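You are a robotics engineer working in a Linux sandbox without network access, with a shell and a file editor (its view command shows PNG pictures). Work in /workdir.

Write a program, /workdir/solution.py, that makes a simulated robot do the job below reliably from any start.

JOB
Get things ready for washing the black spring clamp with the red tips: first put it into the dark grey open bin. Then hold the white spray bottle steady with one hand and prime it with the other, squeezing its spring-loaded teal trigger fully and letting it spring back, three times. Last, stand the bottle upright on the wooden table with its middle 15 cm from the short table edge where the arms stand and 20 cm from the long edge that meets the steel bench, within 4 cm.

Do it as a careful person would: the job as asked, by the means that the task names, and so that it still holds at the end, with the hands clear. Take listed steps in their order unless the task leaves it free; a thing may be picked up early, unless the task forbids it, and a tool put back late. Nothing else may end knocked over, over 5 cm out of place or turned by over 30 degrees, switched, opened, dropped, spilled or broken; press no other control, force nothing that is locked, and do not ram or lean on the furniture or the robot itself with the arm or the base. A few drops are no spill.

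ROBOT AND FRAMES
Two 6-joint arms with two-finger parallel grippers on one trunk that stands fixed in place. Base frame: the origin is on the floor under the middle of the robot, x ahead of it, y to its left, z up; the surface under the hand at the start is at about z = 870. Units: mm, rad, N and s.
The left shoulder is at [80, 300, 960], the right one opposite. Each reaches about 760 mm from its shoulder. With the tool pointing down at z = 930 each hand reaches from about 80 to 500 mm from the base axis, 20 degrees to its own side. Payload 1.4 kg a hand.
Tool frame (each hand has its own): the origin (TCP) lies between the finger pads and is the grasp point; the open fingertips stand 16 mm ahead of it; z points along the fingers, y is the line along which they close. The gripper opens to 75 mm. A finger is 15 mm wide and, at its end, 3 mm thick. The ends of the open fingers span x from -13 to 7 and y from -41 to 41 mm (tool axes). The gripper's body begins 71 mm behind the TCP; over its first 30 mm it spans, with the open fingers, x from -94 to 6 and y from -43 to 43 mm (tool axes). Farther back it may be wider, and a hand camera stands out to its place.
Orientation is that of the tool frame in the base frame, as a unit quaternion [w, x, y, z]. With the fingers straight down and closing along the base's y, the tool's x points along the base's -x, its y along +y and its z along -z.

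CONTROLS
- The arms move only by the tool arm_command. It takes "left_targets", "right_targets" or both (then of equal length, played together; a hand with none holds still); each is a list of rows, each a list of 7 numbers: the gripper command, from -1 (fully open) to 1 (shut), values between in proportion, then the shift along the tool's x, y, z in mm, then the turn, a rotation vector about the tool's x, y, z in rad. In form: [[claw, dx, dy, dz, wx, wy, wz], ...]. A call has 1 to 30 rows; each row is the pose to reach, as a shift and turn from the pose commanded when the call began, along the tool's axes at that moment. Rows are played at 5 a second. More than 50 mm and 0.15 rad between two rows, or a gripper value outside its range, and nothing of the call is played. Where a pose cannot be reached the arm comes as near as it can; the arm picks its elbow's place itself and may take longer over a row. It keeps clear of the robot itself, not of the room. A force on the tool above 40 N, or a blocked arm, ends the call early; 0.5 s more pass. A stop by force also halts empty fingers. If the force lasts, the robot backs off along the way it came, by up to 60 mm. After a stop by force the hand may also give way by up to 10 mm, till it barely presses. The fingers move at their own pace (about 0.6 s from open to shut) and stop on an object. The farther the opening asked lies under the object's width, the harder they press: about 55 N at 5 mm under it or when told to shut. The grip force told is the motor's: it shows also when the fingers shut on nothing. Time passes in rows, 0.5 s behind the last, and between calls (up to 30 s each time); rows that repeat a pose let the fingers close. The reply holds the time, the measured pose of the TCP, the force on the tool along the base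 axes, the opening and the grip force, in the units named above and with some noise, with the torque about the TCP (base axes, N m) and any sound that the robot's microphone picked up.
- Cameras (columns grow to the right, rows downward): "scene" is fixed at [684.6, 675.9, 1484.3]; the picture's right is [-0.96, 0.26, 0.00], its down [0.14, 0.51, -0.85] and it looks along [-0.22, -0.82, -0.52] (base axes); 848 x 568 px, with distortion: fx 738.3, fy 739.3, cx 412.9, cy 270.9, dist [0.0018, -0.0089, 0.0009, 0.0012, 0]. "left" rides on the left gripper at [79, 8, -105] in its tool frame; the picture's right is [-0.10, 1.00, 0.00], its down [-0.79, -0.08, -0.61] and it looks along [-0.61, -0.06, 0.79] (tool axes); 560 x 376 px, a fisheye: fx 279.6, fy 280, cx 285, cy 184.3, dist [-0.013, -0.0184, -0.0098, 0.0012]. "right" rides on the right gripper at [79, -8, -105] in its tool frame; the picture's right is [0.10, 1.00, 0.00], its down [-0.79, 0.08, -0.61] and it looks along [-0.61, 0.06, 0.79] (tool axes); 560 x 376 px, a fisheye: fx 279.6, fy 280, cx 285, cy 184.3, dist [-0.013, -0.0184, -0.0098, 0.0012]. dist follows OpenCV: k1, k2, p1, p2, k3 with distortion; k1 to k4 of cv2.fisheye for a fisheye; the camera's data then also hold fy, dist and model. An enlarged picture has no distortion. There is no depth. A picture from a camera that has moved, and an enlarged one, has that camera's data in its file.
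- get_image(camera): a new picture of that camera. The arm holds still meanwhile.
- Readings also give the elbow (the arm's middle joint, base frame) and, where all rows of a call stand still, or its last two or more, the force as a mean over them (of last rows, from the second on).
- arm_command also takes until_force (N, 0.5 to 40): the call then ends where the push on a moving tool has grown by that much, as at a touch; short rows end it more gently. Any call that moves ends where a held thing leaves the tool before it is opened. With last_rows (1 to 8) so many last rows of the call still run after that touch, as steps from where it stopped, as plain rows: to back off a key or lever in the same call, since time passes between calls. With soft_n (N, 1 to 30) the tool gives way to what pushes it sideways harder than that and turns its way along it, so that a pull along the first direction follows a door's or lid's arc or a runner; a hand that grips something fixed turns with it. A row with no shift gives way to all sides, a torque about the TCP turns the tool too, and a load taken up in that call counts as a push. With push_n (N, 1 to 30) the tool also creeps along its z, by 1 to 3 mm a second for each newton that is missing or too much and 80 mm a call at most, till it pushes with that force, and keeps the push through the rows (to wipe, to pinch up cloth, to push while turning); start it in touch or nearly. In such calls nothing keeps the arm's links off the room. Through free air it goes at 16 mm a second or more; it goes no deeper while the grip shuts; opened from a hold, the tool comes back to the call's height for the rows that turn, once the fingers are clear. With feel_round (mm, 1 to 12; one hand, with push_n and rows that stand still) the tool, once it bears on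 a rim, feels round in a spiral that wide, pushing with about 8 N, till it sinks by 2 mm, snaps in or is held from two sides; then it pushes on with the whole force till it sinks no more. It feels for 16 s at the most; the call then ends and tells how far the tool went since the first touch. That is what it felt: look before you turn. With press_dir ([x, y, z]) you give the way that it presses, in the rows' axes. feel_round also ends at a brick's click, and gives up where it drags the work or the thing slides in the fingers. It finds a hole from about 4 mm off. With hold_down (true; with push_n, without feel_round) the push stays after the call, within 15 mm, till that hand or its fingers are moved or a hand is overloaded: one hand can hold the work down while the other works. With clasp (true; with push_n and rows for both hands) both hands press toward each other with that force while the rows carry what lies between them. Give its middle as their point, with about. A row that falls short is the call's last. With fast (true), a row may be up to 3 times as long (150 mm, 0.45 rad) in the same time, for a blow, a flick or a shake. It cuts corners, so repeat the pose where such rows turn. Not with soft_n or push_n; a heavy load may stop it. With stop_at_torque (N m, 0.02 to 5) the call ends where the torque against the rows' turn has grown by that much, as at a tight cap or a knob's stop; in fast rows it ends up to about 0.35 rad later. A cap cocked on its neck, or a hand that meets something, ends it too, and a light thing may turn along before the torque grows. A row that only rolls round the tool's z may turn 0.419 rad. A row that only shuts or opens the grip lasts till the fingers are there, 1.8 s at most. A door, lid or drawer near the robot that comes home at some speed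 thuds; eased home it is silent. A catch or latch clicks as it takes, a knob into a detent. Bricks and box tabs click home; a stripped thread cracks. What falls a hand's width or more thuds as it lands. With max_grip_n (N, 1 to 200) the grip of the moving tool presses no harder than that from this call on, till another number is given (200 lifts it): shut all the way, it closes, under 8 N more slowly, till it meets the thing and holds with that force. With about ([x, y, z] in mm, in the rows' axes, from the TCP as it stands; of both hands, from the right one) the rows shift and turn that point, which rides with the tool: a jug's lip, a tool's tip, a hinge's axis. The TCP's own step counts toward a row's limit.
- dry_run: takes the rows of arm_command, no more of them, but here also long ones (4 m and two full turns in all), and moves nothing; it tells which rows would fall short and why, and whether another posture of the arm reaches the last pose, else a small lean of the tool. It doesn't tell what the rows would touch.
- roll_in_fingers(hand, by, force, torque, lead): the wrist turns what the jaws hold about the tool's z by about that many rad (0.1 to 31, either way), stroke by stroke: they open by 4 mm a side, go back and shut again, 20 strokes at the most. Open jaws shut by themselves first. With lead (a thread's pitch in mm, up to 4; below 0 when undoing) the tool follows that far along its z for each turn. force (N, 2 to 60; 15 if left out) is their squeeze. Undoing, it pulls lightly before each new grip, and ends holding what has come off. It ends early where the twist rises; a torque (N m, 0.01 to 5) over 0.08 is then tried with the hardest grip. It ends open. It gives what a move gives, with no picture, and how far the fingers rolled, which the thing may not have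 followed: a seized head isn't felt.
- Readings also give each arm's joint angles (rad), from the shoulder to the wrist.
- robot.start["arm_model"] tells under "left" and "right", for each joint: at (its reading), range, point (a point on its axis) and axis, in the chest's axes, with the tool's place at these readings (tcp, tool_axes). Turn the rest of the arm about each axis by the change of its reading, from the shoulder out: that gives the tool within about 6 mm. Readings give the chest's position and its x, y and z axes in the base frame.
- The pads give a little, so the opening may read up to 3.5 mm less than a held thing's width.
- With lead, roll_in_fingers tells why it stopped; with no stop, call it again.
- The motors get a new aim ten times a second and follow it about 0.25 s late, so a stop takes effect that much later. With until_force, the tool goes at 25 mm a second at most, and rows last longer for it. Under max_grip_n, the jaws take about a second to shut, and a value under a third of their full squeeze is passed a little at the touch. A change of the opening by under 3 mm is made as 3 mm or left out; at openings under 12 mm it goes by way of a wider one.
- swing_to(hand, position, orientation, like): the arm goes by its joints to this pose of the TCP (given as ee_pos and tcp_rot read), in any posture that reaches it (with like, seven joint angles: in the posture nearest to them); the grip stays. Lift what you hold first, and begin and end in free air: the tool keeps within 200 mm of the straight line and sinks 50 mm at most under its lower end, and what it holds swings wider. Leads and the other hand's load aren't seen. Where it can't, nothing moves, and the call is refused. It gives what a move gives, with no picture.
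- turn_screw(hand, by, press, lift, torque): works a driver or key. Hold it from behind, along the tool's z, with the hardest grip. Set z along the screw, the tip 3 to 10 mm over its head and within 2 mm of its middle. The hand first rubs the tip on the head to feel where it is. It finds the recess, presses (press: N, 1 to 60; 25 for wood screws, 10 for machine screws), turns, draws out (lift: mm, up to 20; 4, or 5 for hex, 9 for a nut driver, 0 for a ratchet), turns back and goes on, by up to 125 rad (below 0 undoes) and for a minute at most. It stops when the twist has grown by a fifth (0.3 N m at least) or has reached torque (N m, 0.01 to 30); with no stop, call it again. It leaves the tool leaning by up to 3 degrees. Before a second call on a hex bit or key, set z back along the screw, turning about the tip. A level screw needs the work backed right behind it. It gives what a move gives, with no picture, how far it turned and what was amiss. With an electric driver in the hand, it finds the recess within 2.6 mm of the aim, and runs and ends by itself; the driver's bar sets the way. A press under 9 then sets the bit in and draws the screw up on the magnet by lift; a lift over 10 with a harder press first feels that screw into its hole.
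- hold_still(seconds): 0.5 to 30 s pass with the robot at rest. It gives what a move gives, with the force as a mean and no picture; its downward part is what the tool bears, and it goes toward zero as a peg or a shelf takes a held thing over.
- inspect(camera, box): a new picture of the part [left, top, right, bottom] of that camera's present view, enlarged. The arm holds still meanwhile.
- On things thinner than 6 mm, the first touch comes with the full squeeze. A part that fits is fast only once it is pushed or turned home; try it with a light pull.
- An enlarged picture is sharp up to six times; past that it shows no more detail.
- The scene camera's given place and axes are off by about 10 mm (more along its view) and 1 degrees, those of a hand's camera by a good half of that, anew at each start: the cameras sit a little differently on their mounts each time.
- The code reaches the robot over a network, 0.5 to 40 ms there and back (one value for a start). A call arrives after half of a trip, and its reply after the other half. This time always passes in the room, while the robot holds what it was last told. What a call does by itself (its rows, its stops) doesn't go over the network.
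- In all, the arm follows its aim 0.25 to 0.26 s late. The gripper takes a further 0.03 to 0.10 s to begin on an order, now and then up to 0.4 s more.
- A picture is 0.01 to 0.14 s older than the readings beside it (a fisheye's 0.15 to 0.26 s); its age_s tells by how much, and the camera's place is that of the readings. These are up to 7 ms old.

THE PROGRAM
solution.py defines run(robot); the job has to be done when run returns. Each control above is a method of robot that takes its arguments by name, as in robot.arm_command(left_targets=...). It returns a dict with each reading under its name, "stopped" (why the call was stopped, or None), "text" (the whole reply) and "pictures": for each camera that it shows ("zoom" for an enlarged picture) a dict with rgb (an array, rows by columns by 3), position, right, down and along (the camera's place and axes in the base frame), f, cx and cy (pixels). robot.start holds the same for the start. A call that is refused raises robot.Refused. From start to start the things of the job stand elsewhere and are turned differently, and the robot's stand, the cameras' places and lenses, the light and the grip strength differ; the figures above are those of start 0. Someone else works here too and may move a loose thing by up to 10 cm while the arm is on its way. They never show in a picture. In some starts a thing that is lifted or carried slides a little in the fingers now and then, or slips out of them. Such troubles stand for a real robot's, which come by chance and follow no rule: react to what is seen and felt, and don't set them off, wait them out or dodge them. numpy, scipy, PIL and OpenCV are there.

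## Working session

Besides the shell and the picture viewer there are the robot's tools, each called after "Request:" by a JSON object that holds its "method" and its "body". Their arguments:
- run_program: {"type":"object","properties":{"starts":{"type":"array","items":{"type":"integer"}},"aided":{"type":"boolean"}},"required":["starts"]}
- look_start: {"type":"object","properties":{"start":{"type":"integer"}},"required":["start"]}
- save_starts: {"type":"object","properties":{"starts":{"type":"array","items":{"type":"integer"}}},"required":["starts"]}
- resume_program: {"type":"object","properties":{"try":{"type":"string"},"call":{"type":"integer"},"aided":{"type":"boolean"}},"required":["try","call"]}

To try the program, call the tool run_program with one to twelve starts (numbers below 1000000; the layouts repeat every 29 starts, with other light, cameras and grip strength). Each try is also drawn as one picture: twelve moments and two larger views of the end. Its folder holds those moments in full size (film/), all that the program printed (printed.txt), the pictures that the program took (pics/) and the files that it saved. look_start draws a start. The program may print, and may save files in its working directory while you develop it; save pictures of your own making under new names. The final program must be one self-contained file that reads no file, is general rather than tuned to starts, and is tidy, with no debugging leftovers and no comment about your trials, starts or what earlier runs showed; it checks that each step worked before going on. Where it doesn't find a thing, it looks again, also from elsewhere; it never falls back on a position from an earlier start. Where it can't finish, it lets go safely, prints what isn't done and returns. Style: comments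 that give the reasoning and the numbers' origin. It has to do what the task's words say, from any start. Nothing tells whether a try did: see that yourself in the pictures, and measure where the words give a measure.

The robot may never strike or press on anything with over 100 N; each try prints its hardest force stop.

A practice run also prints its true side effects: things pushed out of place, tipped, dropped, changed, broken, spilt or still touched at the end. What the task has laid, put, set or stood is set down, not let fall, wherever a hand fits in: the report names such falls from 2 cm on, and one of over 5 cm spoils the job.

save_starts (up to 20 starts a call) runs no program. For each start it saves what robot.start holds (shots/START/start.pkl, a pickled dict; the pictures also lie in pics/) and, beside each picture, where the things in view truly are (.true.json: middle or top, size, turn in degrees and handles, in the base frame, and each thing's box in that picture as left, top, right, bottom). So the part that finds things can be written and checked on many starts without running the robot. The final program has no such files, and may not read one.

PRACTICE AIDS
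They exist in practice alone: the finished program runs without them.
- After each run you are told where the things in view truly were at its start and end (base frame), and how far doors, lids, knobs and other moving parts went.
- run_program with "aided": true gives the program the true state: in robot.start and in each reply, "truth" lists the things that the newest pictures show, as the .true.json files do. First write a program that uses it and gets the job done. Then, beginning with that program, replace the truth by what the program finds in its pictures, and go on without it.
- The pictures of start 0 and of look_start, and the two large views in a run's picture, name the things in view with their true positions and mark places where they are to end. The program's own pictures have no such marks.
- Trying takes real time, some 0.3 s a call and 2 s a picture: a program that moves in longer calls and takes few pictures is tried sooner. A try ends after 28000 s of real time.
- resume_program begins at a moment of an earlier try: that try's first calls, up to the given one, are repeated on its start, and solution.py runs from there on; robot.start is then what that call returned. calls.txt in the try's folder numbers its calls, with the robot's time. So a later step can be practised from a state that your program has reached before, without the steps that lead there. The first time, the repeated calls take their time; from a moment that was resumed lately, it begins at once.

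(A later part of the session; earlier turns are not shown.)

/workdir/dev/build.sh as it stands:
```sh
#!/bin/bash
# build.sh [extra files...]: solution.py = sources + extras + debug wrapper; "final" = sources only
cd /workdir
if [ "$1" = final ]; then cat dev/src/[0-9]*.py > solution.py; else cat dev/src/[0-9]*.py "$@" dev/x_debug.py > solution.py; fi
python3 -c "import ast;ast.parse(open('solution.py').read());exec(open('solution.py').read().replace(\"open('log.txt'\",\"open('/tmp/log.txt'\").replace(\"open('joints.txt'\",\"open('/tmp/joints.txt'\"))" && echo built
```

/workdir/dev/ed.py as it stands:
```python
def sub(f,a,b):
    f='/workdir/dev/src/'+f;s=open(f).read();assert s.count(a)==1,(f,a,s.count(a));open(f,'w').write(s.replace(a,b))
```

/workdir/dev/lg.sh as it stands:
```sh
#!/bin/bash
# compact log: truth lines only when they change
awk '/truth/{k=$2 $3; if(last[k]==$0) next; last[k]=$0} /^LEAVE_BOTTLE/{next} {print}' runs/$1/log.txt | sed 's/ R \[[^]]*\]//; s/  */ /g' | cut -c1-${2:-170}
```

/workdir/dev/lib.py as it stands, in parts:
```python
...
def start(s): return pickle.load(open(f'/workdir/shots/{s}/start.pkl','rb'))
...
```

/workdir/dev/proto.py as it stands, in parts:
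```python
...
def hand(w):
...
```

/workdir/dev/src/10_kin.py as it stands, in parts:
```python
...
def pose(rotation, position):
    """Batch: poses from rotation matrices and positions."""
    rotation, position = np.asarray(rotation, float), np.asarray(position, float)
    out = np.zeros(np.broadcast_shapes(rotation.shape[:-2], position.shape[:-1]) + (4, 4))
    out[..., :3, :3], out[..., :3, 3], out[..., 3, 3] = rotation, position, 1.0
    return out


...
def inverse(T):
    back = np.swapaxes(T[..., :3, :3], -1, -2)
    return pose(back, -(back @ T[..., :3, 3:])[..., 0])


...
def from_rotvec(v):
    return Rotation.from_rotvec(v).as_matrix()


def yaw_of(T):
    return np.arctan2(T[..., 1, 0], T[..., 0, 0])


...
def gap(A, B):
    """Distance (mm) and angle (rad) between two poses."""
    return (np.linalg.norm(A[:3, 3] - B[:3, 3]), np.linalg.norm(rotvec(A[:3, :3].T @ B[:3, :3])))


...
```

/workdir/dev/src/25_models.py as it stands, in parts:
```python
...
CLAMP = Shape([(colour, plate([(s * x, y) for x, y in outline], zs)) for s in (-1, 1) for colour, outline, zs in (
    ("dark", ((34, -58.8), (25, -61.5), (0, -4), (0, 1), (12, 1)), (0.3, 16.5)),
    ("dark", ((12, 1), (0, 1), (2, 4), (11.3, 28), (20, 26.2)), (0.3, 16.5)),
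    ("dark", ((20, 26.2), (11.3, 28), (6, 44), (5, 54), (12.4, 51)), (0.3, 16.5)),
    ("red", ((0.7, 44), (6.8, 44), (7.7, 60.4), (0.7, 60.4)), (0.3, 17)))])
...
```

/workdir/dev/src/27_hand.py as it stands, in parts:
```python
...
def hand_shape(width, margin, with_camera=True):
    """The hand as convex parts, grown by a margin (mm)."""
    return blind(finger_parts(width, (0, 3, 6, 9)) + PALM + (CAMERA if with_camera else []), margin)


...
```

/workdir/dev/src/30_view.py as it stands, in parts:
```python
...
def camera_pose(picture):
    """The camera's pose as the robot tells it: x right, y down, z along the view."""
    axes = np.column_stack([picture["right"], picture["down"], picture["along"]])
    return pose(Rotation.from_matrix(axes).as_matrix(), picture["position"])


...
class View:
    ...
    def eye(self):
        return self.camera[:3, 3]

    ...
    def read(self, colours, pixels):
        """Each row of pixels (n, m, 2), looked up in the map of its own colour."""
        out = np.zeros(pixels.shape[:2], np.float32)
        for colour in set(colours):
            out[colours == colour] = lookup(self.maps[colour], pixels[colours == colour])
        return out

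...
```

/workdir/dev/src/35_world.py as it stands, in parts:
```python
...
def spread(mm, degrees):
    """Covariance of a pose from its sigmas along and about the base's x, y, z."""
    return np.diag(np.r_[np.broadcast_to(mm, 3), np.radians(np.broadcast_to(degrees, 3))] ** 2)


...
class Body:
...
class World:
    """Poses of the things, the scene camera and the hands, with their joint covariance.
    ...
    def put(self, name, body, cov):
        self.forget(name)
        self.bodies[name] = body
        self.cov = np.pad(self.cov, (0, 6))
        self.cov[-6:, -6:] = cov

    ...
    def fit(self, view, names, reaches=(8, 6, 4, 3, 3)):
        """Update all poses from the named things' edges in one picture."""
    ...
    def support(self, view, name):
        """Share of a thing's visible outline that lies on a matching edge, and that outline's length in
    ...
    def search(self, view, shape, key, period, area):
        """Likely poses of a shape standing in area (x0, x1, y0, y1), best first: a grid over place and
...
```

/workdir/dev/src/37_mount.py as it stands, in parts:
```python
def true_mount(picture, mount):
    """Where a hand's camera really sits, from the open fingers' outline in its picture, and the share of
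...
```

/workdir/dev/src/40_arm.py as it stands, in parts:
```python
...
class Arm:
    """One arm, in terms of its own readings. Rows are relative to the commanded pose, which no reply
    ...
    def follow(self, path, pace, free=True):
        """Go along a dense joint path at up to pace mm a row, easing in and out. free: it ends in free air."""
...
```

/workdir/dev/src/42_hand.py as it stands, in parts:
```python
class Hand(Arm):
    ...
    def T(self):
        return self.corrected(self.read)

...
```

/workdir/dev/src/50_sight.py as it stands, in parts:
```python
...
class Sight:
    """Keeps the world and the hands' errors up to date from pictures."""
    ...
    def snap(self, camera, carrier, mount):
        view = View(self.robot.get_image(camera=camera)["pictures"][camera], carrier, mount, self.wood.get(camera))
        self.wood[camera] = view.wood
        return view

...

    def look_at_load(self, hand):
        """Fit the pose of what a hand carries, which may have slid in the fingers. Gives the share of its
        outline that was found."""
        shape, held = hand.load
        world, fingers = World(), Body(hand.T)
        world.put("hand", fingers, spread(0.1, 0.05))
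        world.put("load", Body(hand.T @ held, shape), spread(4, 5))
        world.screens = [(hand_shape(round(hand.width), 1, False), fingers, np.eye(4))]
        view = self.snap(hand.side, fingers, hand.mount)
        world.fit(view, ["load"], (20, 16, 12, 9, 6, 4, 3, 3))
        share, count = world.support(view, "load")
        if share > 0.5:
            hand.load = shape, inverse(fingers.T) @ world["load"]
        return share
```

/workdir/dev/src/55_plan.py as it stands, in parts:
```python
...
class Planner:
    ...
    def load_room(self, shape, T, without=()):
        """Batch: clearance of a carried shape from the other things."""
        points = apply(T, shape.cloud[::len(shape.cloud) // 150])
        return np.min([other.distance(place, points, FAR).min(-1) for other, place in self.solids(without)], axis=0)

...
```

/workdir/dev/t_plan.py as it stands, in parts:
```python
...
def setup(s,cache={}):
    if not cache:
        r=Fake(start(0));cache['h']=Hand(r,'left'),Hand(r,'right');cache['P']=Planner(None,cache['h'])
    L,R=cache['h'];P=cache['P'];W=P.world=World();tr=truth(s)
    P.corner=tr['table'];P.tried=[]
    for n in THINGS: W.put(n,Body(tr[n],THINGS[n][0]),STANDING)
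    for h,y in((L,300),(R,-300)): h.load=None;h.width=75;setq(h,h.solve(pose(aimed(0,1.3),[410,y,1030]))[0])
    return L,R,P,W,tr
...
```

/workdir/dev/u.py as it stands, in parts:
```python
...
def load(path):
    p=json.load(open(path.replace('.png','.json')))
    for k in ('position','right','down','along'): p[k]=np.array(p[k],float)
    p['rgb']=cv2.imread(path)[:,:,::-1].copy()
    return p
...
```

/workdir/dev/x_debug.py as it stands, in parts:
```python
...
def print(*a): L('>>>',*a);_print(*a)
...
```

```bash
cd /workdir; cat > dev/nudges.py <<'EOF'
import sys,glob,re,numpy as np
for f in sorted(sum((glob.glob(f'/workdir/runs/{p}_start*/log.txt') for p in sys.argv[1:]),[])):
    first={};last={};step='';when={}
    for l in open(f):
        if re.match('^[A-Z_]+$',l.strip()): step=l.strip()
        m=re.match(r'\s+NEW (\w+) \[(-?\d+) (-?\d+) \d+\|(-?\d+)',l)
        if m and m[1] in('tub','block1','block2','bin'):
            v=np.array(list(map(float,m.groups()[1:])))
            if step in('SURVEY','FIND_CORNER') or m[1] not in first: first[m[1]]=v
            else: when.setdefault(m[1],[]).append(step[:9])
            last[m[1]]=v
    o=''
    for n in first:
        d=last[n]-first[n];a=(d[2]+90)%180-90
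        if np.hypot(*d[:2])>12 or abs(a)>8: o+=f' {n} {np.hypot(*d[:2]):.0f}mm {a:.0f}deg {when.get(n)}'
    s=int(re.search(r'start(\d+)',f)[1])
    if o: print(f.split('/')[3],'L%d'%(s%29),o)
EOF
python3 dev/nudges.py 032 034 035 036 037 038 039 040 042
```

```text
038_start56 L27  bin 31mm -4deg ['RECOVER']
039_start39 L10  bin 77mm -1deg ['CLAMP_IS_']
039_start41 L12  bin 13mm 1deg ['LAY_CLAMP', 'LAY_CLAMP', 'LAY_CLAMP', 'LAY_CLAMP', 'LAY_CLAMP', 'CLAMP_IS_']
039_start53 L24  bin 8mm 89deg ['LAY_CLAMP', 'CLAMP_IS_', 'SEEK']
039_start56 L27  tub 13mm -19deg ['LAY_CLAMP', 'LAY_CLAMP']
040_start43 L14  block1 15mm -8deg ['DRAG_CLAM', 'DRAG_CLAM']
040_start53 L24  bin 8mm 89deg ['LAY_CLAMP', 'LAY_CLAMP']
042_start43 L14  block1 23mm -11deg ['DRAG_CLAM', 'DRAG_CLAM']
042_start72 L14  bin 20mm 2deg ['RECOVER']
```

```bash
cd /workdir; for r in 039_start56 038_start56; do dev/lg.sh $r 175 | awk '/^PICK_CLAMP/{p=1} /NEW tub/{if(p){print; exit}} /^PRIME/{exit} p' | grep -E "pinch|grip|load|NEW|PINCH|truth spring" | tail -12; echo; done; python3 - <<'EOF'
exec(open('/workdir/dev/t_plan.py').read().split("if __name__")[0])
for s in range(29):
    L,R,P,W,tr=setup(s)
    print(s,'%.0f'%P.load_room(CLAMP,W['clamp'][None],['clamp'])[0],end='; ')
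EOF
```

```text
 pinch 5 [682 272 887|156 47 -176] (2, -1) [-16. -3. 43.]
 pinch 5 [681 272 887|156 46 -176] (2, -1) [-17. -3. 44.]
 pinch 5 [681 272 887|155 47 -176] (2, -1) [-17. -3. 43.]
PINCH_CLAMP
 truth spring clamp [[699.0, 255.0, 879.0], 60.0, 0]
 l #18 grip [ 0. 40.] w 42.6 gf 35.0 shift [ 0. 0.2 -0.2] [ 0.1 -0.1 0.2]
 truth spring clamp [[701.0, 256.0, 955.0], 60.0, 6]
 load 7 0.33 [0. 0. 0.] [0. 0. 0.] w 42.6 [704 268 946|79 -2 -6]
 truth spring clamp [[539.0, 47.0, 1049.0], 129.0, 39]
 truth spring clamp [[496.0, 18.0, 1027.0], 150.0, 41]
 load 8 0.33 [0. 0. 0.] [0. 0. 0.] w 42.6 [497 16 1025|167 16 40]
 NEW tub [824 242 870|164 0 0]

 l #17 grip [ 0. 40.] w 49.0 gf 34.5 shift [-0.4 -0.6 -3.4] [ 0. 0.5 -0.1]
 truth spring clamp [[696.0, 260.0, 945.0], 69.0, 5]
 load 7 0.9 [ 2.2 -3.3 1.3] [ 0.7 -0.1 -10.1] w 49.0 [706 263 938|69 -2 -5]
 truth spring clamp [[461.0, 111.0, 1020.0], 12.0, 35]
 load 8 0.59 [-0.4 0.1 1.8] [ 3. -0.7 0.7] w 49.0 [473 120 1015|11 -31 21]
 truth spring clamp [[510.0, 59.0, 977.0], 10.0, 32]
 load 10 0.46 [0. 0. 0.] [0. 0. 0.] w 49.0 [520 67 974|9 -25 23]
 truth spring clamp [[539.0, 29.0, 1003.0], 11.0, 33]
 truth spring clamp [[539.0, 29.0, 1002.0], 12.0, 33]
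 truth spring clamp [[540.0, 27.0, 917.0], 5.0, 32]
 truth spring clamp [[550.0, 37.0, 883.0], 11.0, 0]
 l #30 grip [61.] w 60.8 gf 0.0 shift [ 0. -0.2 -0.7] [0. 0. 0.]

0 34; 1 3; 2 3; 3 3; 4 3; 5 14; 6 3; 7 3; 8 3; 9 3; 10 40; 11 3; 12 3; 13 3; 14 34; 15 3; 16 3; 17 3; 18 3; 19 3; 20 3; 21 3; 22 3; 23 3; 24 24; 25 3; 26 20; 27 3; 28 3; 
```

```bash
cd /workdir; for d in runs/0{32,34,35,36,37,38,39,40,42}_start*; do [ -f $d/log.txt ] || continue; echo -n "$(basename $d) "; awk '/^ pinch /{n=split($0,a,"["); sk=a[n]} /^PINCH_CLAMP/{split(sk,b,"[ .]+"); printf "| sk %s: ", (b[1]==""?b[2]:b[1])} /^ load /{printf "%s ", $3}' $d/log.txt; echo; done | cut -c1-150
```

```text
032_start1 0.82 0.9 0.8 
032_start2 0.9 0.97 0.83 
032_start6 0.85 0.83 0.86 
032_start8 0.89 0.83 0.75 
034_start11 | sk 5: 0.83 0.8 0.79 0.79 
034_start13 | sk -18: 0.92 0.89 0.81 
034_start15 | sk -19: 0.86 0.75 0.83 
034_start24 
034_start26 | sk 12: 0.57 0.58 0.55 
034_start5 | sk -26: 0.57 0.65 0.75 
037_start16 | sk -17: 0.82 0.53 0.78 
037_start17 | sk -16: 0.88 0.81 0.54 
037_start18 | sk -18: 0.89 0.81 0.86 
037_start19 | sk -12: 0.87 0.94 0.93 
037_start20 | sk -11: 0.64 0.93 0.9 
037_start21 | sk -10: 0.79 0.84 0.84 
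038_start18 | sk -19: 0.92 0.84 0.88 
038_start32 | sk -16: 0.63 0.92 0.92 
038_start33 | sk -13: 0.78 0.88 0.87 
038_start51 | sk -18: 0.92 0.86 0.77 
038_start52 | sk -11: 0.8 0.87 0.89 
038_start56 | sk -18: 0.9 0.59 0.46 
038_start57 | sk -14: 0.68 0.83 0.84 
038_start87 | sk 12: 0.87 0.81 0.81 
039_start36 | sk -7: 0.84 0.96 0.97 
039_start38 | sk -9: 0.86 0.91 0.73 
039_start39 | sk 23: | sk 21: 0.91 0.61 0.73 
039_start41 | sk -17: 0.64 0.75 0.54 0.91 0.91 0.68 0.76 
039_start53 | sk -26: 0.96 0.68 0.81 
039_start56 | sk -17: 0.33 0.33 0.3 
040_start39 | sk 23: 0.79 0.79 0.81 
040_start43 | sk 29: 
040_start53 | sk -24: 0.8 0.65 0.76 0.6 
042_start14 | sk 13: | sk 22: 0.51 0.79 0.59 
042_start43 | sk 17: 0.82 0.9 0.87 
042_start72 | sk -19: 0.81 0.91 0.91 
```

```bash
cd /workdir; export OMP_NUM_THREADS=1; python3 - <<'EOF'
exec(open('dev/ed.py').read())
s=open('dev/src/50_sight.py').read();i=s.index('    def look_at_load')
s=s[:i]+'''    def look_at_load(self, hand):
        """Fit the pose of what a hand carries. It may have slid in the fingers, and closing jaws turn it by up to
        20 degrees, which is more than one fit can follow. Gives the share of its outline that was found."""
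        (shape, held), fingers, best = hand.load, Body(hand.T), 0.45
        view = self.snap(hand.side, fingers, hand.mount)
        for angle in (0, -0.17, 0.17, -0.35, 0.35):
            world = World()
            world.screens = [(hand_shape(round(hand.width), 1, False), fingers, np.eye(4))]
            world.put("hand", fingers, spread(0.1, 0.05))
            world.put("load", Body(fingers.T @ pose(from_rotvec(angle * held[:3, 2]), (0, 0, 0)) @ held, shape), spread(4, 5))
            world.fit(view, ["load"], (20, 16, 12, 9, 6, 4, 3, 3))
            share, count = world.support(view, "load")
            if share > best + 0.05 and count >= 25:
                best, hand.load = share, (shape, inverse(fingers.T) @ world["load"])
        return best
'''
open('dev/src/50_sight.py','w').write(s)
EOF
cat > dev/t_load.py <<'EOF'
exec(open('/workdir/dev/lib.py').read())
import re
def P(s):
    v=list(map(float,re.split(r'[ |]+',s.strip())));return pose(Rotation.from_euler('ZYX',v[3:],degrees=True).as_matrix(),v[:3])
class H:
    side='left'
for run in sys.argv[1:]:
    D=f'/workdir/runs/{run}/';p0=load(D+'pics/000_left.png')
    st=start(0);told=inverse(Arm(type('R',(),{'start':st}),'left').read)@camera_pose(st['pictures']['left'])
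    mount,found=true_mount(p0,told);h=H();h.mount=mount
    S=Sight.__new__(Sight);S.wood={};tr=None;n=0
    pics=sorted(glob.glob(D+'pics/*_left.png'))
    for l in open(D+'log.txt'):
        m=re.match(r'\s+l #(\d+) move \d+ \[([^\]]*)\]',l)
        if m: call=int(m[1]);T=P(m[2])
        if 'truth spring' in l: tr=l.split('clamp')[1].strip()
        m=re.match(r' load \d+ ([\d.]+) \[([^\]]*)\] \[([^\]]*)\] w ([\d.]+) \[([^\]]*)\]',l)
        if m:
            f=[x for x in pics if int(x.split('/')[-1][:3])>=call][0];p=load(f)
            post=P(m[5]);prior=pose(from_rotvec(-np.radians(list(map(float,m[3].split()))))@post[:3,:3],post[:3,3]-list(map(float,m[2].split())))
            h.T=T;h.width=float(m[4]);h.load=(CLAMP,inverse(T)@prior)
            S.robot=type('R',(),{'get_image':lambda s,camera:{'pictures':{'left':p}}})()
            sh=S.look_at_load(h);new=T@h.load[1];d=gap(post,new)
            print(run,f[-12:],'old',m[1],'new %.2f'%sh,'diff %.0fmm %.0fdeg'%(d[0],np.degrees(d[1])),'yaw %.0f'%np.degrees(yaw_of(new)),'truth',tr)
            n+=1
            if n==2: break
EOF
python3 dev/t_load.py 039_start56 042_start14 034_start26 034_start5 037_start20 038_start32 038_start56 039_start41 037_start19 2>&1 | cut -c1-150
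```

```text
039_start56 022_left.png old 0.33 new 0.89 diff 3mm 2deg yaw 80 truth [[701.0, 256.0, 955.0], 60.0, 6]
039_start56 022_left.png old 0.33 new 0.88 diff 1mm 2deg yaw 169 truth [[496.0, 18.0, 1027.0], 150.0, 41]
042_start14 094_left.png old 0.51 new 0.45 diff 4mm 1deg yaw 46 truth [[753.0, 216.0, 942.0], 65.0, 5]
042_start14 094_left.png old 0.79 new 0.45 diff 3mm 9deg yaw 10 truth [[601.0, 92.0, 1020.0], 27.0, 35]
034_start26 026_left.png old 0.57 new 0.57 diff 2mm 1deg yaw -128 truth [[694.0, 337.0, 940.0], -128.0, 4]
034_start26 026_left.png old 0.58 new 0.71 diff 10mm 24deg yaw -148 truth [[603.0, 126.0, 1001.0], -127.0, 26]
034_start5 051_left.png old 0.57 new 0.45 diff 2mm 11deg yaw 159 truth [[646.0, 160.0, 945.0], 140.0, 7]
034_start5 051_left.png old 0.65 new 0.45 diff 4mm 9deg yaw 68 truth [[548.0, 42.0, 997.0], 57.0, 8]
037_start20 026_left.png old 0.64 new 0.45 diff 6mm 4deg yaw 81 truth [[744.0, 124.0, 939.0], 76.0, 5]
037_start20 026_left.png old 0.93 new 0.45 diff 2mm 4deg yaw 93 truth [[524.0, 19.0, 1018.0], 90.0, 28]
038_start32 021_left.png old 0.63 new 0.92 diff 4mm 13deg yaw 79 truth [[698.0, 261.0, 944.0], 63.0, 5]
038_start32 021_left.png old 0.92 new 0.82 diff 8mm 18deg yaw 150 truth [[457.0, 69.0, 1013.0], 131.0, 29]
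038_start56 021_left.png old 0.9 new 0.88 diff 8mm 11deg yaw 80 truth [[696.0, 260.0, 945.0], 69.0, 5]
038_start56 021_left.png old 0.59 new 0.86 diff 7mm 13deg yaw 26 truth [[461.0, 111.0, 1020.0], 12.0, 35]
039_start41 022_left.png old 0.64 new 0.87 diff 7mm 11deg yaw 85 truth [[697.0, 174.0, 946.0], 71.0, 5]
039_start41 022_left.png old 0.75 new 0.82 diff 9mm 12deg yaw 175 truth [[493.0, 19.0, 1036.0], 169.0, 40]
037_start19 021_left.png old 0.87 new 0.55 diff 2mm 7deg yaw 79 truth [[754.0, 220.0, 948.0], 77.0, 6]
037_start19 021_left.png old 0.94 new 0.52 diff 2mm 7deg yaw 86 truth [[595.0, 107.0, 997.0], 83.0, 4]
```

```bash
cd /workdir; export OMP_NUM_THREADS=1; python3 - <<'EOF'
s=open('dev/t_load.py').read()
s=s.replace("        if 'truth spring' in l","        if re.match(r' look \\d+ left| load ',l): k+=1\n        if 'truth spring' in l").replace("tr=None;n=0","tr=None;n=0;k=0").replace("[x for x in pics if int(x.split('/')[-1][:3])>=call][0]","pics[k]")
open('dev/t_load.py','w').write(s)
EOF
python3 dev/t_load.py 039_start56 042_start14 034_start26 034_start5 037_start20 038_start32 038_start56 039_start41 037_start19 2>&1 | cut -c1-150; ls runs/039_start56/pics | head -24 | tr '\n' ' '
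```

```text
039_start56 026_left.png old 0.33 new 0.75 diff 4mm 18deg yaw 62 truth [[701.0, 256.0, 955.0], 60.0, 6]
039_start56 030_left.png old 0.33 new 0.94 diff 5mm 18deg yaw 151 truth [[496.0, 18.0, 1027.0], 150.0, 41]
042_start14 108_left.png old 0.51 new 0.90 diff 5mm 16deg yaw 62 truth [[753.0, 216.0, 942.0], 65.0, 5]
042_start14 110_left.png old 0.79 new 0.88 diff 8mm 7deg yaw 24 truth [[601.0, 92.0, 1020.0], 27.0, 35]
034_start26 026_left.png old 0.57 new 0.57 diff 2mm 1deg yaw -128 truth [[694.0, 337.0, 940.0], -128.0, 4]
034_start26 029_left.png old 0.58 new 0.59 diff 1mm 0deg yaw -125 truth [[603.0, 126.0, 1001.0], -127.0, 26]
034_start5 063_left.png old 0.57 new 0.60 diff 2mm 1deg yaw 150 truth [[646.0, 160.0, 945.0], 140.0, 7]
034_start5 067_left.png old 0.65 new 0.72 diff 8mm 9deg yaw 55 truth [[548.0, 42.0, 997.0], 57.0, 8]
037_start20 030_left.png old 0.64 new 0.70 diff 2mm 2deg yaw 76 truth [[744.0, 124.0, 939.0], 76.0, 5]
037_start20 033_left.png old 0.93 new 0.91 diff 1mm 1deg yaw 89 truth [[524.0, 19.0, 1018.0], 90.0, 28]
038_start32 025_left.png old 0.63 new 0.72 diff 6mm 7deg yaw 63 truth [[698.0, 261.0, 944.0], 63.0, 5]
038_start32 029_left.png old 0.92 new 0.91 diff 1mm 1deg yaw 131 truth [[457.0, 69.0, 1013.0], 131.0, 29]
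038_start56 025_left.png old 0.9 new 0.87 diff 1mm 1deg yaw 68 truth [[696.0, 260.0, 945.0], 69.0, 5]
038_start56 028_left.png old 0.59 new 0.82 diff 5mm 6deg yaw 17 truth [[461.0, 111.0, 1020.0], 12.0, 35]
039_start41 026_left.png old 0.64 new 0.69 diff 1mm 1deg yaw 73 truth [[697.0, 174.0, 946.0], 71.0, 5]
039_start41 030_left.png old 0.75 new 0.72 diff 1mm 1deg yaw 165 truth [[493.0, 19.0, 1036.0], 169.0, 40]
037_start19 025_left.png old 0.87 new 0.89 diff 0mm 1deg yaw 73 truth [[754.0, 220.0, 948.0], 77.0, 6]
037_start19 028_left.png old 0.94 new 0.94 diff 1mm 1deg yaw 80 truth [[595.0, 107.0, 997.0], 83.0, 4]
000_left.json 000_left.png 000_right.json 000_right.png 000_scene.json 000_scene.png 001_scene.json 001_scene.png 008_right.json 008_right.png 012_left.json 012_left.png 015_left.json 015_left.png 017_left.json 017_left.png 022_left.json 022_left.png 026_left.json 026_left.png 030_left.json 030_left.png 031_left.json 031_left.png 
```

```bash
cd /workdir; dev/build.sh
```

```text
built
```

Request:
{"method": "run_program", "body": {"starts": [116,117,118,119,120,121,122,123,124,125]}}

```text
start 116: the program ran to its end; ended at 225 s after 88 calls; force stops 0; side effects: none; picture: runs/043_start116/film.png
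truly, at the start (base frame, mm): spring clamp middle [675.0, 61.0, 879.0], turned 20.0 degrees; parts bin middle [515.0, -19.0, 910.0], turned 97.0 degrees; spray bottle middle [668.0, -170.0, 1005.0], turned 0.0 degrees; spray bottle trigger middle [631.0, -170.0, 1095.0], turned to -0.0 degrees (shut 0.0, open 20.0); work table middle [2000.0, 90.0, 435.0], turned 0.0 degrees; hold-down block middle [560.0, 145.0, 900.0], turned 10.0 degrees; routing jig middle [570.0, 505.0, 895.0], turned -2.0 degrees; hold-down block middle [750.0, 230.0, 900.0], turned 170.0 degrees; hex key middle [819.0, -386.0, 872.0], turned 0.0 degrees; hex nut middle [817.0, -250.0, 874.0], turned 0.0 degrees; parts tub middle [795.0, 120.0, 895.0], turned 3.0 degrees
truly, at the end (base frame, mm): spring clamp middle [517.0, -17.0, 883.0], turned 4.0 degrees; parts bin middle [515.0, -19.0, 910.0], turned 97.0 degrees; spray bottle middle [577.0, -246.0, 1005.0], turned 4.0 degrees; spray bottle trigger middle [541.0, -248.0, 1095.0], turned to -0.0 degrees (shut 0.0, open 20.0); work table middle [2000.0, 90.0, 435.0], turned 0.0 degrees; hold-down block middle [560.0, 145.0, 900.0], turned 10.0 degrees; routing jig middle [570.0, 505.0, 895.0], turned -2.0 degrees; hold-down block middle [750.0, 230.0, 900.0], turned 170.0 degrees; wood screw middle [812.0, -285.0, 873.0], turned 30.0 degrees; hex nut middle [817.0, -250.0, 874.0], turned 0.0 degrees; hex nut middle [820.0, -320.0, 874.0], turned 20.0 degrees; hex key middle [819.0, -386.0, 872.0], turned 0.0 degrees; parts tub middle [795.0, 120.0, 895.0], turned 3.0 degrees
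truly, parts that move: spray bottle trigger turns from 0 (shut) to 20 (open) degrees: -0 at the start, -0 to 20 on the way, -0 at the end
Done: the clamp is in the bin, and the bottle is primed and stands in its place.

start 117: the program ran to its end; ended at 217 s after 89 calls; force stops 0; side effects: none; picture: runs/043_start117/film.png
truly, at the start (base frame, mm): spring clamp middle [691.0, 160.0, 879.0], turned 80.0 degrees; parts bin middle [625.0, 18.0, 910.0], turned -92.0 degrees; spray bottle middle [668.0, -120.0, 1005.0], turned 0.0 degrees; spray bottle trigger middle [631.0, -120.0, 1095.0], turned to -0.0 degrees (shut 0.0, open 20.0); work table middle [2000.0, 140.0, 435.0], turned 0.0 degrees; hold-down block middle [560.0, 165.0, 900.0], turned 10.0 degrees; routing jig middle [570.0, 555.0, 895.0], turned -2.0 degrees; hold-down block middle [750.0, 250.0, 900.0], turned 170.0 degrees; hex key middle [819.0, -336.0, 872.0], turned 0.0 degrees; wood screw middle [812.0, -235.0, 873.0], turned 30.0 degrees; parts tub middle [795.0, 140.0, 895.0], turned 3.0 degrees; hex nut middle [820.0, -270.0, 874.0], turned 20.0 degrees; hex nut middle [817.0, -200.0, 874.0], turned 0.0 degrees
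truly, at the end (base frame, mm): spring clamp middle [649.0, 18.0, 883.0], turned 1.0 degrees; parts bin middle [625.0, 18.0, 910.0], turned -92.0 degrees; spray bottle middle [591.0, -200.0, 1005.0], turned 2.0 degrees; spray bottle trigger middle [554.0, -202.0, 1095.0], turned to -0.0 degrees (shut 0.0, open 20.0); work table middle [2000.0, 140.0, 435.0], turned 0.0 degrees; hold-down block middle [560.0, 165.0, 900.0], turned 10.0 degrees; routing jig middle [570.0, 555.0, 895.0], turned -2.0 degrees; hold-down block middle [750.0, 250.0, 900.0], turned 170.0 degrees; hex key middle [819.0, -336.0, 872.0], turned 0.0 degrees; wood screw middle [812.0, -235.0, 873.0], turned 30.0 degrees; hex nut middle [820.0, -270.0, 874.0], turned 20.0 degrees; hex nut middle [817.0, -200.0, 874.0], turned 0.0 degrees
truly, parts that move: spray bottle trigger turns from 0 (shut) to 20 (open) degrees: -0 at the start, -0 to 20 on the way, -0 at the end
Done: the clamp is in the bin, and the bottle is primed and stands in its place.

start 118: the program ran to its end; ended at 207 s after 83 calls; force stops 0; side effects: none; picture: runs/043_start118/film.png
truly, at the start (base frame, mm): spring clamp middle [739.0, 220.0, 879.0], turned 80.0 degrees; parts bin middle [655.0, 3.0, 910.0], turned 5.0 degrees; spray bottle middle [668.0, -120.0, 1005.0], turned 0.0 degrees; spray bottle trigger middle [631.0, -120.0, 1095.0], turned to -0.0 degrees (shut 0.0, open 20.0); work table middle [2000.0, 140.0, 435.0], turned 0.0 degrees; hold-down block middle [608.0, 225.0, 900.0], turned 10.0 degrees; routing jig middle [570.0, 555.0, 895.0], turned -2.0 degrees; hold-down block middle [798.0, 310.0, 900.0], turned 170.0 degrees; hex key middle [819.0, -336.0, 872.0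], turned 0.0 degrees; wood screw middle [812.0, -235.0, 873.0], turned 30.0 degrees; hex nut middle [820.0, -270.0, 874.0], turned 20.0 degrees; hex nut middle [817.0, -200.0, 874.0], turned 0.0 degrees; wood screw middle [825.0, -360.0, 873.0], turned 4.0 degrees
truly, at the end (base frame, mm): spring clamp middle [661.0, -4.0, 883.0], turned 89.0 degrees; parts bin middle [655.0, 3.0, 910.0], turned 5.0 degrees; spray bottle middle [585.0, -205.0, 1005.0], turned 1.0 degrees; spray bottle trigger middle [549.0, -206.0, 1095.0], turned to -0.0 degrees (shut 0.0, open 20.0); work table middle [2000.0, 140.0, 435.0], turned 0.0 degrees; hold-down block middle [608.0, 225.0, 900.0], turned 10.0 degrees; routing jig middle [570.0, 555.0, 895.0], turned -2.0 degrees; hold-down block middle [798.0, 310.0, 900.0], turned 170.0 degrees; hex key middle [819.0, -336.0, 872.0], turned 0.0 degrees; wood screw middle [812.0, -235.0, 873.0], turned 30.0 degrees; hex nut middle [820.0, -270.0, 874.0], turned 20.0 degrees; hex nut middle [817.0, -200.0, 874.0], turned 0.0 degrees; wood screw middle [825.0, -360.0, 873.0], turned 4.0 degrees
truly, parts that move: spray bottle trigger turns from 0 (shut) to 20 (open) degrees: -0 at the start, -0 to 20 on the way, -0 at the end
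Done: the clamp is in the bin, and the bottle is primed and stands in its place.

start 119: the program ran to its end; ended at 279 s after 109 calls; force stops 1, the hardest at 40 N; side effects: none; picture: runs/043_start119/film.png
truly, at the start (base frame, mm): spring clamp middle [691.0, 270.0, 879.0], turned 80.0 degrees; parts bin middle [563.0, 101.0, 910.0], turned -136.0 degrees; spray bottle middle [668.0, -120.0, 1005.0], turned 0.0 degrees; spray bottle trigger middle [631.0, -120.0, 1095.0], turned to -0.0 degrees (shut 0.0, open 20.0); work table middle [2000.0, 140.0, 435.0], turned 0.0 degrees; hold-down block middle [560.0, 275.0, 900.0], turned 10.0 degrees; routing jig middle [570.0, 555.0, 895.0], turned -2.0 degrees; hold-down block middle [750.0, 360.0, 900.0], turned 170.0 degrees; parts tub middle [795.0, 250.0, 895.0], turned 3.0 degrees; hex key middle [819.0, -336.0, 872.0], turned 0.0 degrees; wood screw middle [812.0, -235.0, 873.0], turned 30.0 degrees; hex nut middle [820.0, -270.0, 874.0], turned 20.0 degrees; hex nut middle [817.0, -200.0, 874.0], turned 0.0 degrees; wood screw middle [825.0, -360.0, 873.0], turned 4.0 degrees
truly, at the end (base frame, mm): spring clamp middle [576.0, 90.0, 883.0], turned 133.0 degrees; parts bin middle [563.0, 101.0, 910.0], turned -136.0 degrees; spray bottle middle [577.0, -183.0, 1005.0], turned -1.0 degrees; spray bottle trigger middle [540.0, -182.0, 1095.0], turned to -0.0 degrees (shut 0.0, open 20.0); work table middle [2000.0, 140.0, 435.0], turned 0.0 degrees; hold-down block middle [560.0, 275.0, 900.0], turned 10.0 degrees; routing jig middle [570.0, 555.0, 895.0], turned -2.0 degrees; hold-down block middle [750.0, 360.0, 900.0], turned 170.0 degrees; parts tub middle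 [803.0, 248.0, 895.0], turned -3.0 degrees; hex key middle [819.0, -336.0, 872.0], turned 0.0 degrees; wood screw middle [812.0, -235.0, 873.0], turned 30.0 degrees; hex nut middle [820.0, -270.0, 874.0], turned 20.0 degrees
truly, parts that move: spray bottle trigger turns from 0 (shut) to 20 (open) degrees: -0 at the start, -0 to 20 on the way, -0 at the end
Trouble: stopped in row 1 (right hand): the force on the tool passed its limit at 40 N (the readings are from after the stop); the commanded pose is now the measured one.
Done: the clamp is in the bin, and the bottle is primed and stands in its place.

start 120: the program ran to its end; ended at 203 s after 82 calls; force stops 0; side effects: none; picture: runs/043_start120/film.png
truly, at the start (base frame, mm): spring clamp middle [741.0, 270.0, 879.0], turned 80.0 degrees; parts bin middle [674.0, 130.0, 910.0], turned 3.0 degrees; spray bottle middle [668.0, -70.0, 1005.0], turned 0.0 degrees; spray bottle trigger middle [631.0, -70.0, 1095.0], turned to -0.0 degrees (shut 0.0, open 20.0); work table middle [2000.0, 190.0, 435.0], turned 0.0 degrees; hold-down block middle [610.0, 275.0, 900.0], turned 10.0 degrees; routing jig middle [570.0, 605.0, 895.0], turned -2.0 degrees; hold-down block middle [800.0, 360.0, 900.0], turned 170.0 degrees; hex key middle [819.0, -286.0, 872.0], turned 0.0 degrees; wood screw middle [825.0, -310.0, 873.0], turned 4.0 degrees; hex nut middle [820.0, -220.0, 874.0], turned 20.0 degrees; wood screw middle [812.0, -185.0, 873.0], turned 30.0 degrees; hex nut middle [817.0, -150.0, 874.0], turned 0.0 degrees; parts tub middle [845.0, 250.0, 895.0], turned 3.0 degrees
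truly, at the end (base frame, mm): spring clamp middle [680.0, 114.0, 883.0], turned 86.0 degrees; parts bin middle [676.0, 130.0, 910.0], turned 3.0 degrees; spray bottle middle [589.0, -150.0, 1005.0], turned 2.0 degrees; spray bottle trigger middle [552.0, -151.0, 1095.0], turned to -0.0 degrees (shut 0.0, open 20.0); work table middle [2000.0, 190.0, 435.0], turned 0.0 degrees; hold-down block middle [610.0, 275.0, 900.0], turned 10.0 degrees; routing jig middle [570.0, 605.0, 895.0], turned -2.0 degrees; hold-down block middle [800.0, 360.0, 900.0], turned 170.0 degrees; hex key middle [819.0, -286.0, 872.0], turned 0.0 degrees; wood screw middle [825.0, -310.0, 873.0], turned 4.0 degrees; hex nut middle [820.0, -220.0, 874.0], turned 20.0 degrees; wood screw middle [812.0, -185.0, 873.0], turned 30.0 degrees
truly, parts that move: spray bottle trigger turns from 0 (shut) to 20 (open) degrees: -0 at the start, -0 to 20 on the way, -0 at the end
Done: the clamp is in the bin, and the bottle is primed and stands in its place.

start 121: the program ran to its end; ended at 458 s after 156 calls; force stops 0; side effects: none; picture: runs/043_start121/film.png
truly, at the start (base frame, mm): spring clamp middle [697.0, 165.0, 879.0], turned 166.0 degrees; parts bin middle [609.0, -32.0, 910.0], turned 153.0 degrees; spray bottle middle [668.0, -170.0, 1005.0], turned 0.0 degrees; spray bottle trigger middle [631.0, -170.0, 1095.0], turned to -0.0 degrees (shut 0.0, open 20.0); work table middle [2000.0, 90.0, 435.0], turned 0.0 degrees; hold-down block middle [560.0, 200.0, 900.0], turned 10.0 degrees; routing jig middle [570.0, 505.0, 895.0], turned -2.0 degrees; hold-down block middle [750.0, 285.0, 900.0], turned 170.0 degrees; wood screw middle [812.0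, -285.0, 873.0], turned 30.0 degrees; parts tub middle [795.0, 175.0, 895.0], turned 3.0 degrees; hex key middle [819.0, -386.0, 872.0], turned 0.0 degrees; hex nut middle [817.0, -250.0, 874.0], turned 0.0 degrees; hex nut middle [820.0, -320.0, 874.0], turned 20.0 degrees; wood screw middle [825.0, -410.0, 873.0], turned 4.0 degrees
truly, at the end (base frame, mm): spring clamp middle [588.0, -37.0, 883.0], turned 67.0 degrees; parts bin middle [598.0, -13.0, 910.0], turned 157.0 degrees; spray bottle middle [598.0, -243.0, 1005.0], turned 3.0 degrees; spray bottle trigger middle [562.0, -245.0, 1095.0], turned to -0.0 degrees (shut 0.0, open 20.0); work table middle [2000.0, 90.0, 435.0], turned 0.0 degrees; hold-down block middle [559.0, 200.0, 900.0], turned 10.0 degrees; routing jig middle [570.0, 505.0, 895.0], turned -2.0 degrees; hold-down block middle [751.0, 286.0, 900.0], turned 169.0 degrees; wood screw middle [812.0, -285.0, 873.0], turned 30.0 degrees; hex nut middle [817.0, -250.0, 874.0], turned 0.0 degrees; hex nut middle [820.0, -320.0, 874.0], turned 20.0 degrees; hex key middle [819.0, -386.0, 872.0], turned 0.0 degrees; parts tub middle [795.0, 175.0, 895.0], turned 3.0 degrees
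truly, parts that move: spray bottle trigger turns from 0 (shut) to 20 (open) degrees: -0 at the start, -0 to 20 on the way, -0 at the end
Trouble: the clamp has come down on the bin's rim.
Done: the clamp is in the bin, and the bottle is primed and stands in its place.

start 122: the program ran to its end; ended at 226 s after 92 calls; force stops 0; side effects: none; picture: runs/043_start122/film.png
truly, at the start (base frame, mm): spring clamp middle [749.0, 220.0, 879.0], turned 80.0 degrees; parts bin middle [705.0, 44.0, 910.0], turned 99.0 degrees; spray bottle middle [668.0, -120.0, 1005.0], turned 0.0 degrees; spray bottle trigger middle [631.0, -120.0, 1095.0], turned to -0.0 degrees (shut 0.0, open 20.0); work table middle [2000.0, 140.0, 435.0], turned 0.0 degrees; hold-down block middle [618.0, 225.0, 900.0], turned 10.0 degrees; routing jig middle [570.0, 555.0, 895.0], turned -2.0 degrees; hold-down block middle [808.0, 310.0, 900.0], turned 170.0 degrees; hex key middle [819.0, -336.0, 872.0], turned 0.0 degrees; wood screw middle [812.0, -235.0, 873.0], turned 30.0 degrees; hex nut middle [820.0, -270.0, 874.0], turned 20.0 degrees; hex nut middle [817.0, -200.0, 874.0], turned 0.0 degrees; wood screw middle [825.0, -360.0, 873.0], turned 4.0 degrees
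truly, at the end (base frame, mm): spring clamp middle [701.0, 45.0, 883.0], turned 99.0 degrees; parts bin middle [706.0, 44.0, 910.0], turned 99.0 degrees; spray bottle middle [589.0, -201.0, 1005.0], turned 1.0 degrees; spray bottle trigger middle [552.0, -202.0, 1095.0], turned to -0.0 degrees (shut 0.0, open 20.0); work table middle [2000.0, 140.0, 435.0], turned 0.0 degrees; hold-down block middle [618.0, 225.0, 900.0], turned 10.0 degrees; routing jig middle [570.0, 555.0, 895.0], turned -2.0 degrees; hold-down block middle [808.0, 310.0, 900.0], turned 170.0 degrees; hex key middle [819.0, -336.0, 872.0], turned 0.0 degrees; wood screw middle [812.0, -235.0, 873.0], turned 30.0 degrees; hex nut middle [820.0, -270.0, 874.0], turned 20.0 degrees; hex nut middle [817.0, -200.0, 874.0], turned 0.0 degrees
truly, parts that move: spray bottle trigger turns from 0 (shut) to 20 (open) degrees: -0 at the start, -0 to 20 on the way, -0 at the end
Done: the clamp is in the bin, and the bottle is primed and stands in its place.

start 123: the program ran to its end; ended at 218 s after 86 calls; force stops 0; side effects: none; picture: runs/043_start123/film.png
truly, at the start (base frame, mm): spring clamp middle [747.0, 220.0, 879.0], turned 80.0 degrees; parts bin middle [699.0, 10.0, 910.0], turned -2.0 degrees; spray bottle middle [668.0, -120.0, 1005.0], turned 0.0 degrees; spray bottle trigger middle [631.0, -120.0, 1095.0], turned to -0.0 degrees (shut 0.0, open 20.0); work table middle [2000.0, 140.0, 435.0], turned 0.0 degrees; hold-down block middle [616.0, 225.0, 900.0], turned 10.0 degrees; routing jig middle [570.0, 555.0, 895.0], turned -2.0 degrees; hold-down block middle [806.0, 310.0, 900.0], turned 170.0 degrees; hex key middle [819.0, -336.0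, 872.0], turned 0.0 degrees; hex nut middle [817.0, -200.0, 874.0], turned 0.0 degrees
truly, at the end (base frame, mm): spring clamp middle [707.0, 12.0, 883.0], turned 89.0 degrees; parts bin middle [700.0, 10.0, 910.0], turned -2.0 degrees; spray bottle middle [590.0, -204.0, 1005.0], turned 3.0 degrees; spray bottle trigger middle [554.0, -206.0, 1095.0], turned to -0.0 degrees (shut 0.0, open 20.0); work table middle [2000.0, 140.0, 435.0], turned 0.0 degrees; hold-down block middle [616.0, 225.0, 900.0], turned 10.0 degrees; routing jig middle [570.0, 555.0, 895.0], turned -2.0 degrees; hold-down block middle [806.0, 310.0, 900.0], turned 170.0 degrees; hex key middle [819.0, -336.0, 872.0], turned 0.0 degrees; wood screw middle [812.0, -235.0, 873.0], turned 30.0 degrees; hex nut middle [820.0, -270.0, 874.0], turned 20.0 degrees; hex nut middle [817.0, -200.0, 874.0], turned 0.0 degrees
truly, parts that move: spray bottle trigger turns from 0 (shut) to 20 (open) degrees: -0 at the start, -0 to 20 on the way, -0 at the end
Done: the clamp is in the bin, and the bottle is primed and stands in its place.

start 124: the program ran to its end; ended at 302 s after 125 calls; force stops 0; side effects: none; picture: runs/043_start124/film.png
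truly, at the start (base frame, mm): spring clamp middle [720.0, 220.0, 879.0], turned 80.0 degrees; parts bin middle [533.0, 10.0, 910.0], turned -82.0 degrees; spray bottle middle [668.0, -120.0, 1005.0], turned 0.0 degrees; spray bottle trigger middle [631.0, -120.0, 1095.0], turned to -0.0 degrees (shut 0.0, open 20.0); work table middle [2000.0, 140.0, 435.0], turned 0.0 degrees; hold-down block middle [589.0, 225.0, 900.0], turned 10.0 degrees; routing jig middle [570.0, 555.0, 895.0], turned -2.0 degrees; hold-down block middle [779.0, 310.0, 900.0], turned 170.0 degrees; parts tub middle [824.0, 200.0, 895.0], turned 3.0 degrees
truly, at the end (base frame, mm): spring clamp middle [527.0, 20.0, 883.0], turned 35.0 degrees; parts bin middle [533.0, 11.0, 910.0], turned -83.0 degrees; spray bottle middle [603.0, -198.0, 1005.0], turned 2.0 degrees; spray bottle trigger middle [567.0, -199.0, 1095.0], turned to -0.0 degrees (shut 0.0, open 20.0); work table middle [2000.0, 140.0, 435.0], turned 0.0 degrees; hold-down block middle [589.0, 225.0, 900.0], turned 10.0 degrees; routing jig middle [570.0, 555.0, 895.0], turned -2.0 degrees; hold-down block middle [779.0, 310.0, 900.0], turned 170.0 degrees; hex key middle [819.0, -336.0, 872.0], turned 0.0 degrees; wood screw middle [825.0, -360.0, 873.0], turned 4.0 degrees
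truly, parts that move: spray bottle trigger turns from 0 (shut) to 20 (open) degrees: -0 at the start, -0 to 20 on the way, -0 at the end
Trouble: the clamp has come down on the bin's rim.
Trouble: the clamp has come down on the bin's rim.
Done: the clamp is in the bin, and the bottle is primed and stands in its place.

start 125: the program ran to its end; ended at 211 s after 83 calls; force stops 0; side effects: none; picture: runs/043_start125/film.png
truly, at the start (base frame, mm): spring clamp middle [741.0, 264.0, 879.0], turned 80.0 degrees; parts bin middle [575.0, 37.0, 910.0], turned -129.0 degrees; spray bottle middle [718.0, -120.0, 1005.0], turned 0.0 degrees; spray bottle trigger middle [681.0, -120.0, 1095.0], turned to -0.0 degrees (shut 0.0, open 20.0); work table middle [2050.0, 140.0, 435.0], turned 0.0 degrees; hold-down block middle [610.0, 269.0, 900.0], turned 10.0 degrees; routing jig middle [620.0, 555.0, 895.0], turned -2.0 degrees; hold-down block middle [800.0, 354.0, 900.0], turned 170.0 degrees
truly, at the end (base frame, mm): parts bin middle [575.0, 37.0, 910.0], turned -129.0 degrees; spray bottle middle [630.0, -204.0, 1005.0], turned 3.0 degrees; spray bottle trigger middle [593.0, -206.0, 1095.0], turned to -0.0 degrees (shut 0.0, open 20.0); work table middle [2050.0, 140.0, 435.0], turned 0.0 degrees; hold-down block middle [610.0, 269.0, 900.0], turned 10.0 degrees; routing jig middle [620.0, 555.0, 895.0], turned -2.0 degrees; hold-down block middle [800.0, 354.0, 900.0], turned 170.0 degrees
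truly, parts that move: spray bottle trigger turns from 0 (shut) to 20 (open) degrees: -0 at the start, -0 to 20 on the way, -0 at the end
Done: the clamp is in the bin, and the bottle is primed and stands in its place.
```

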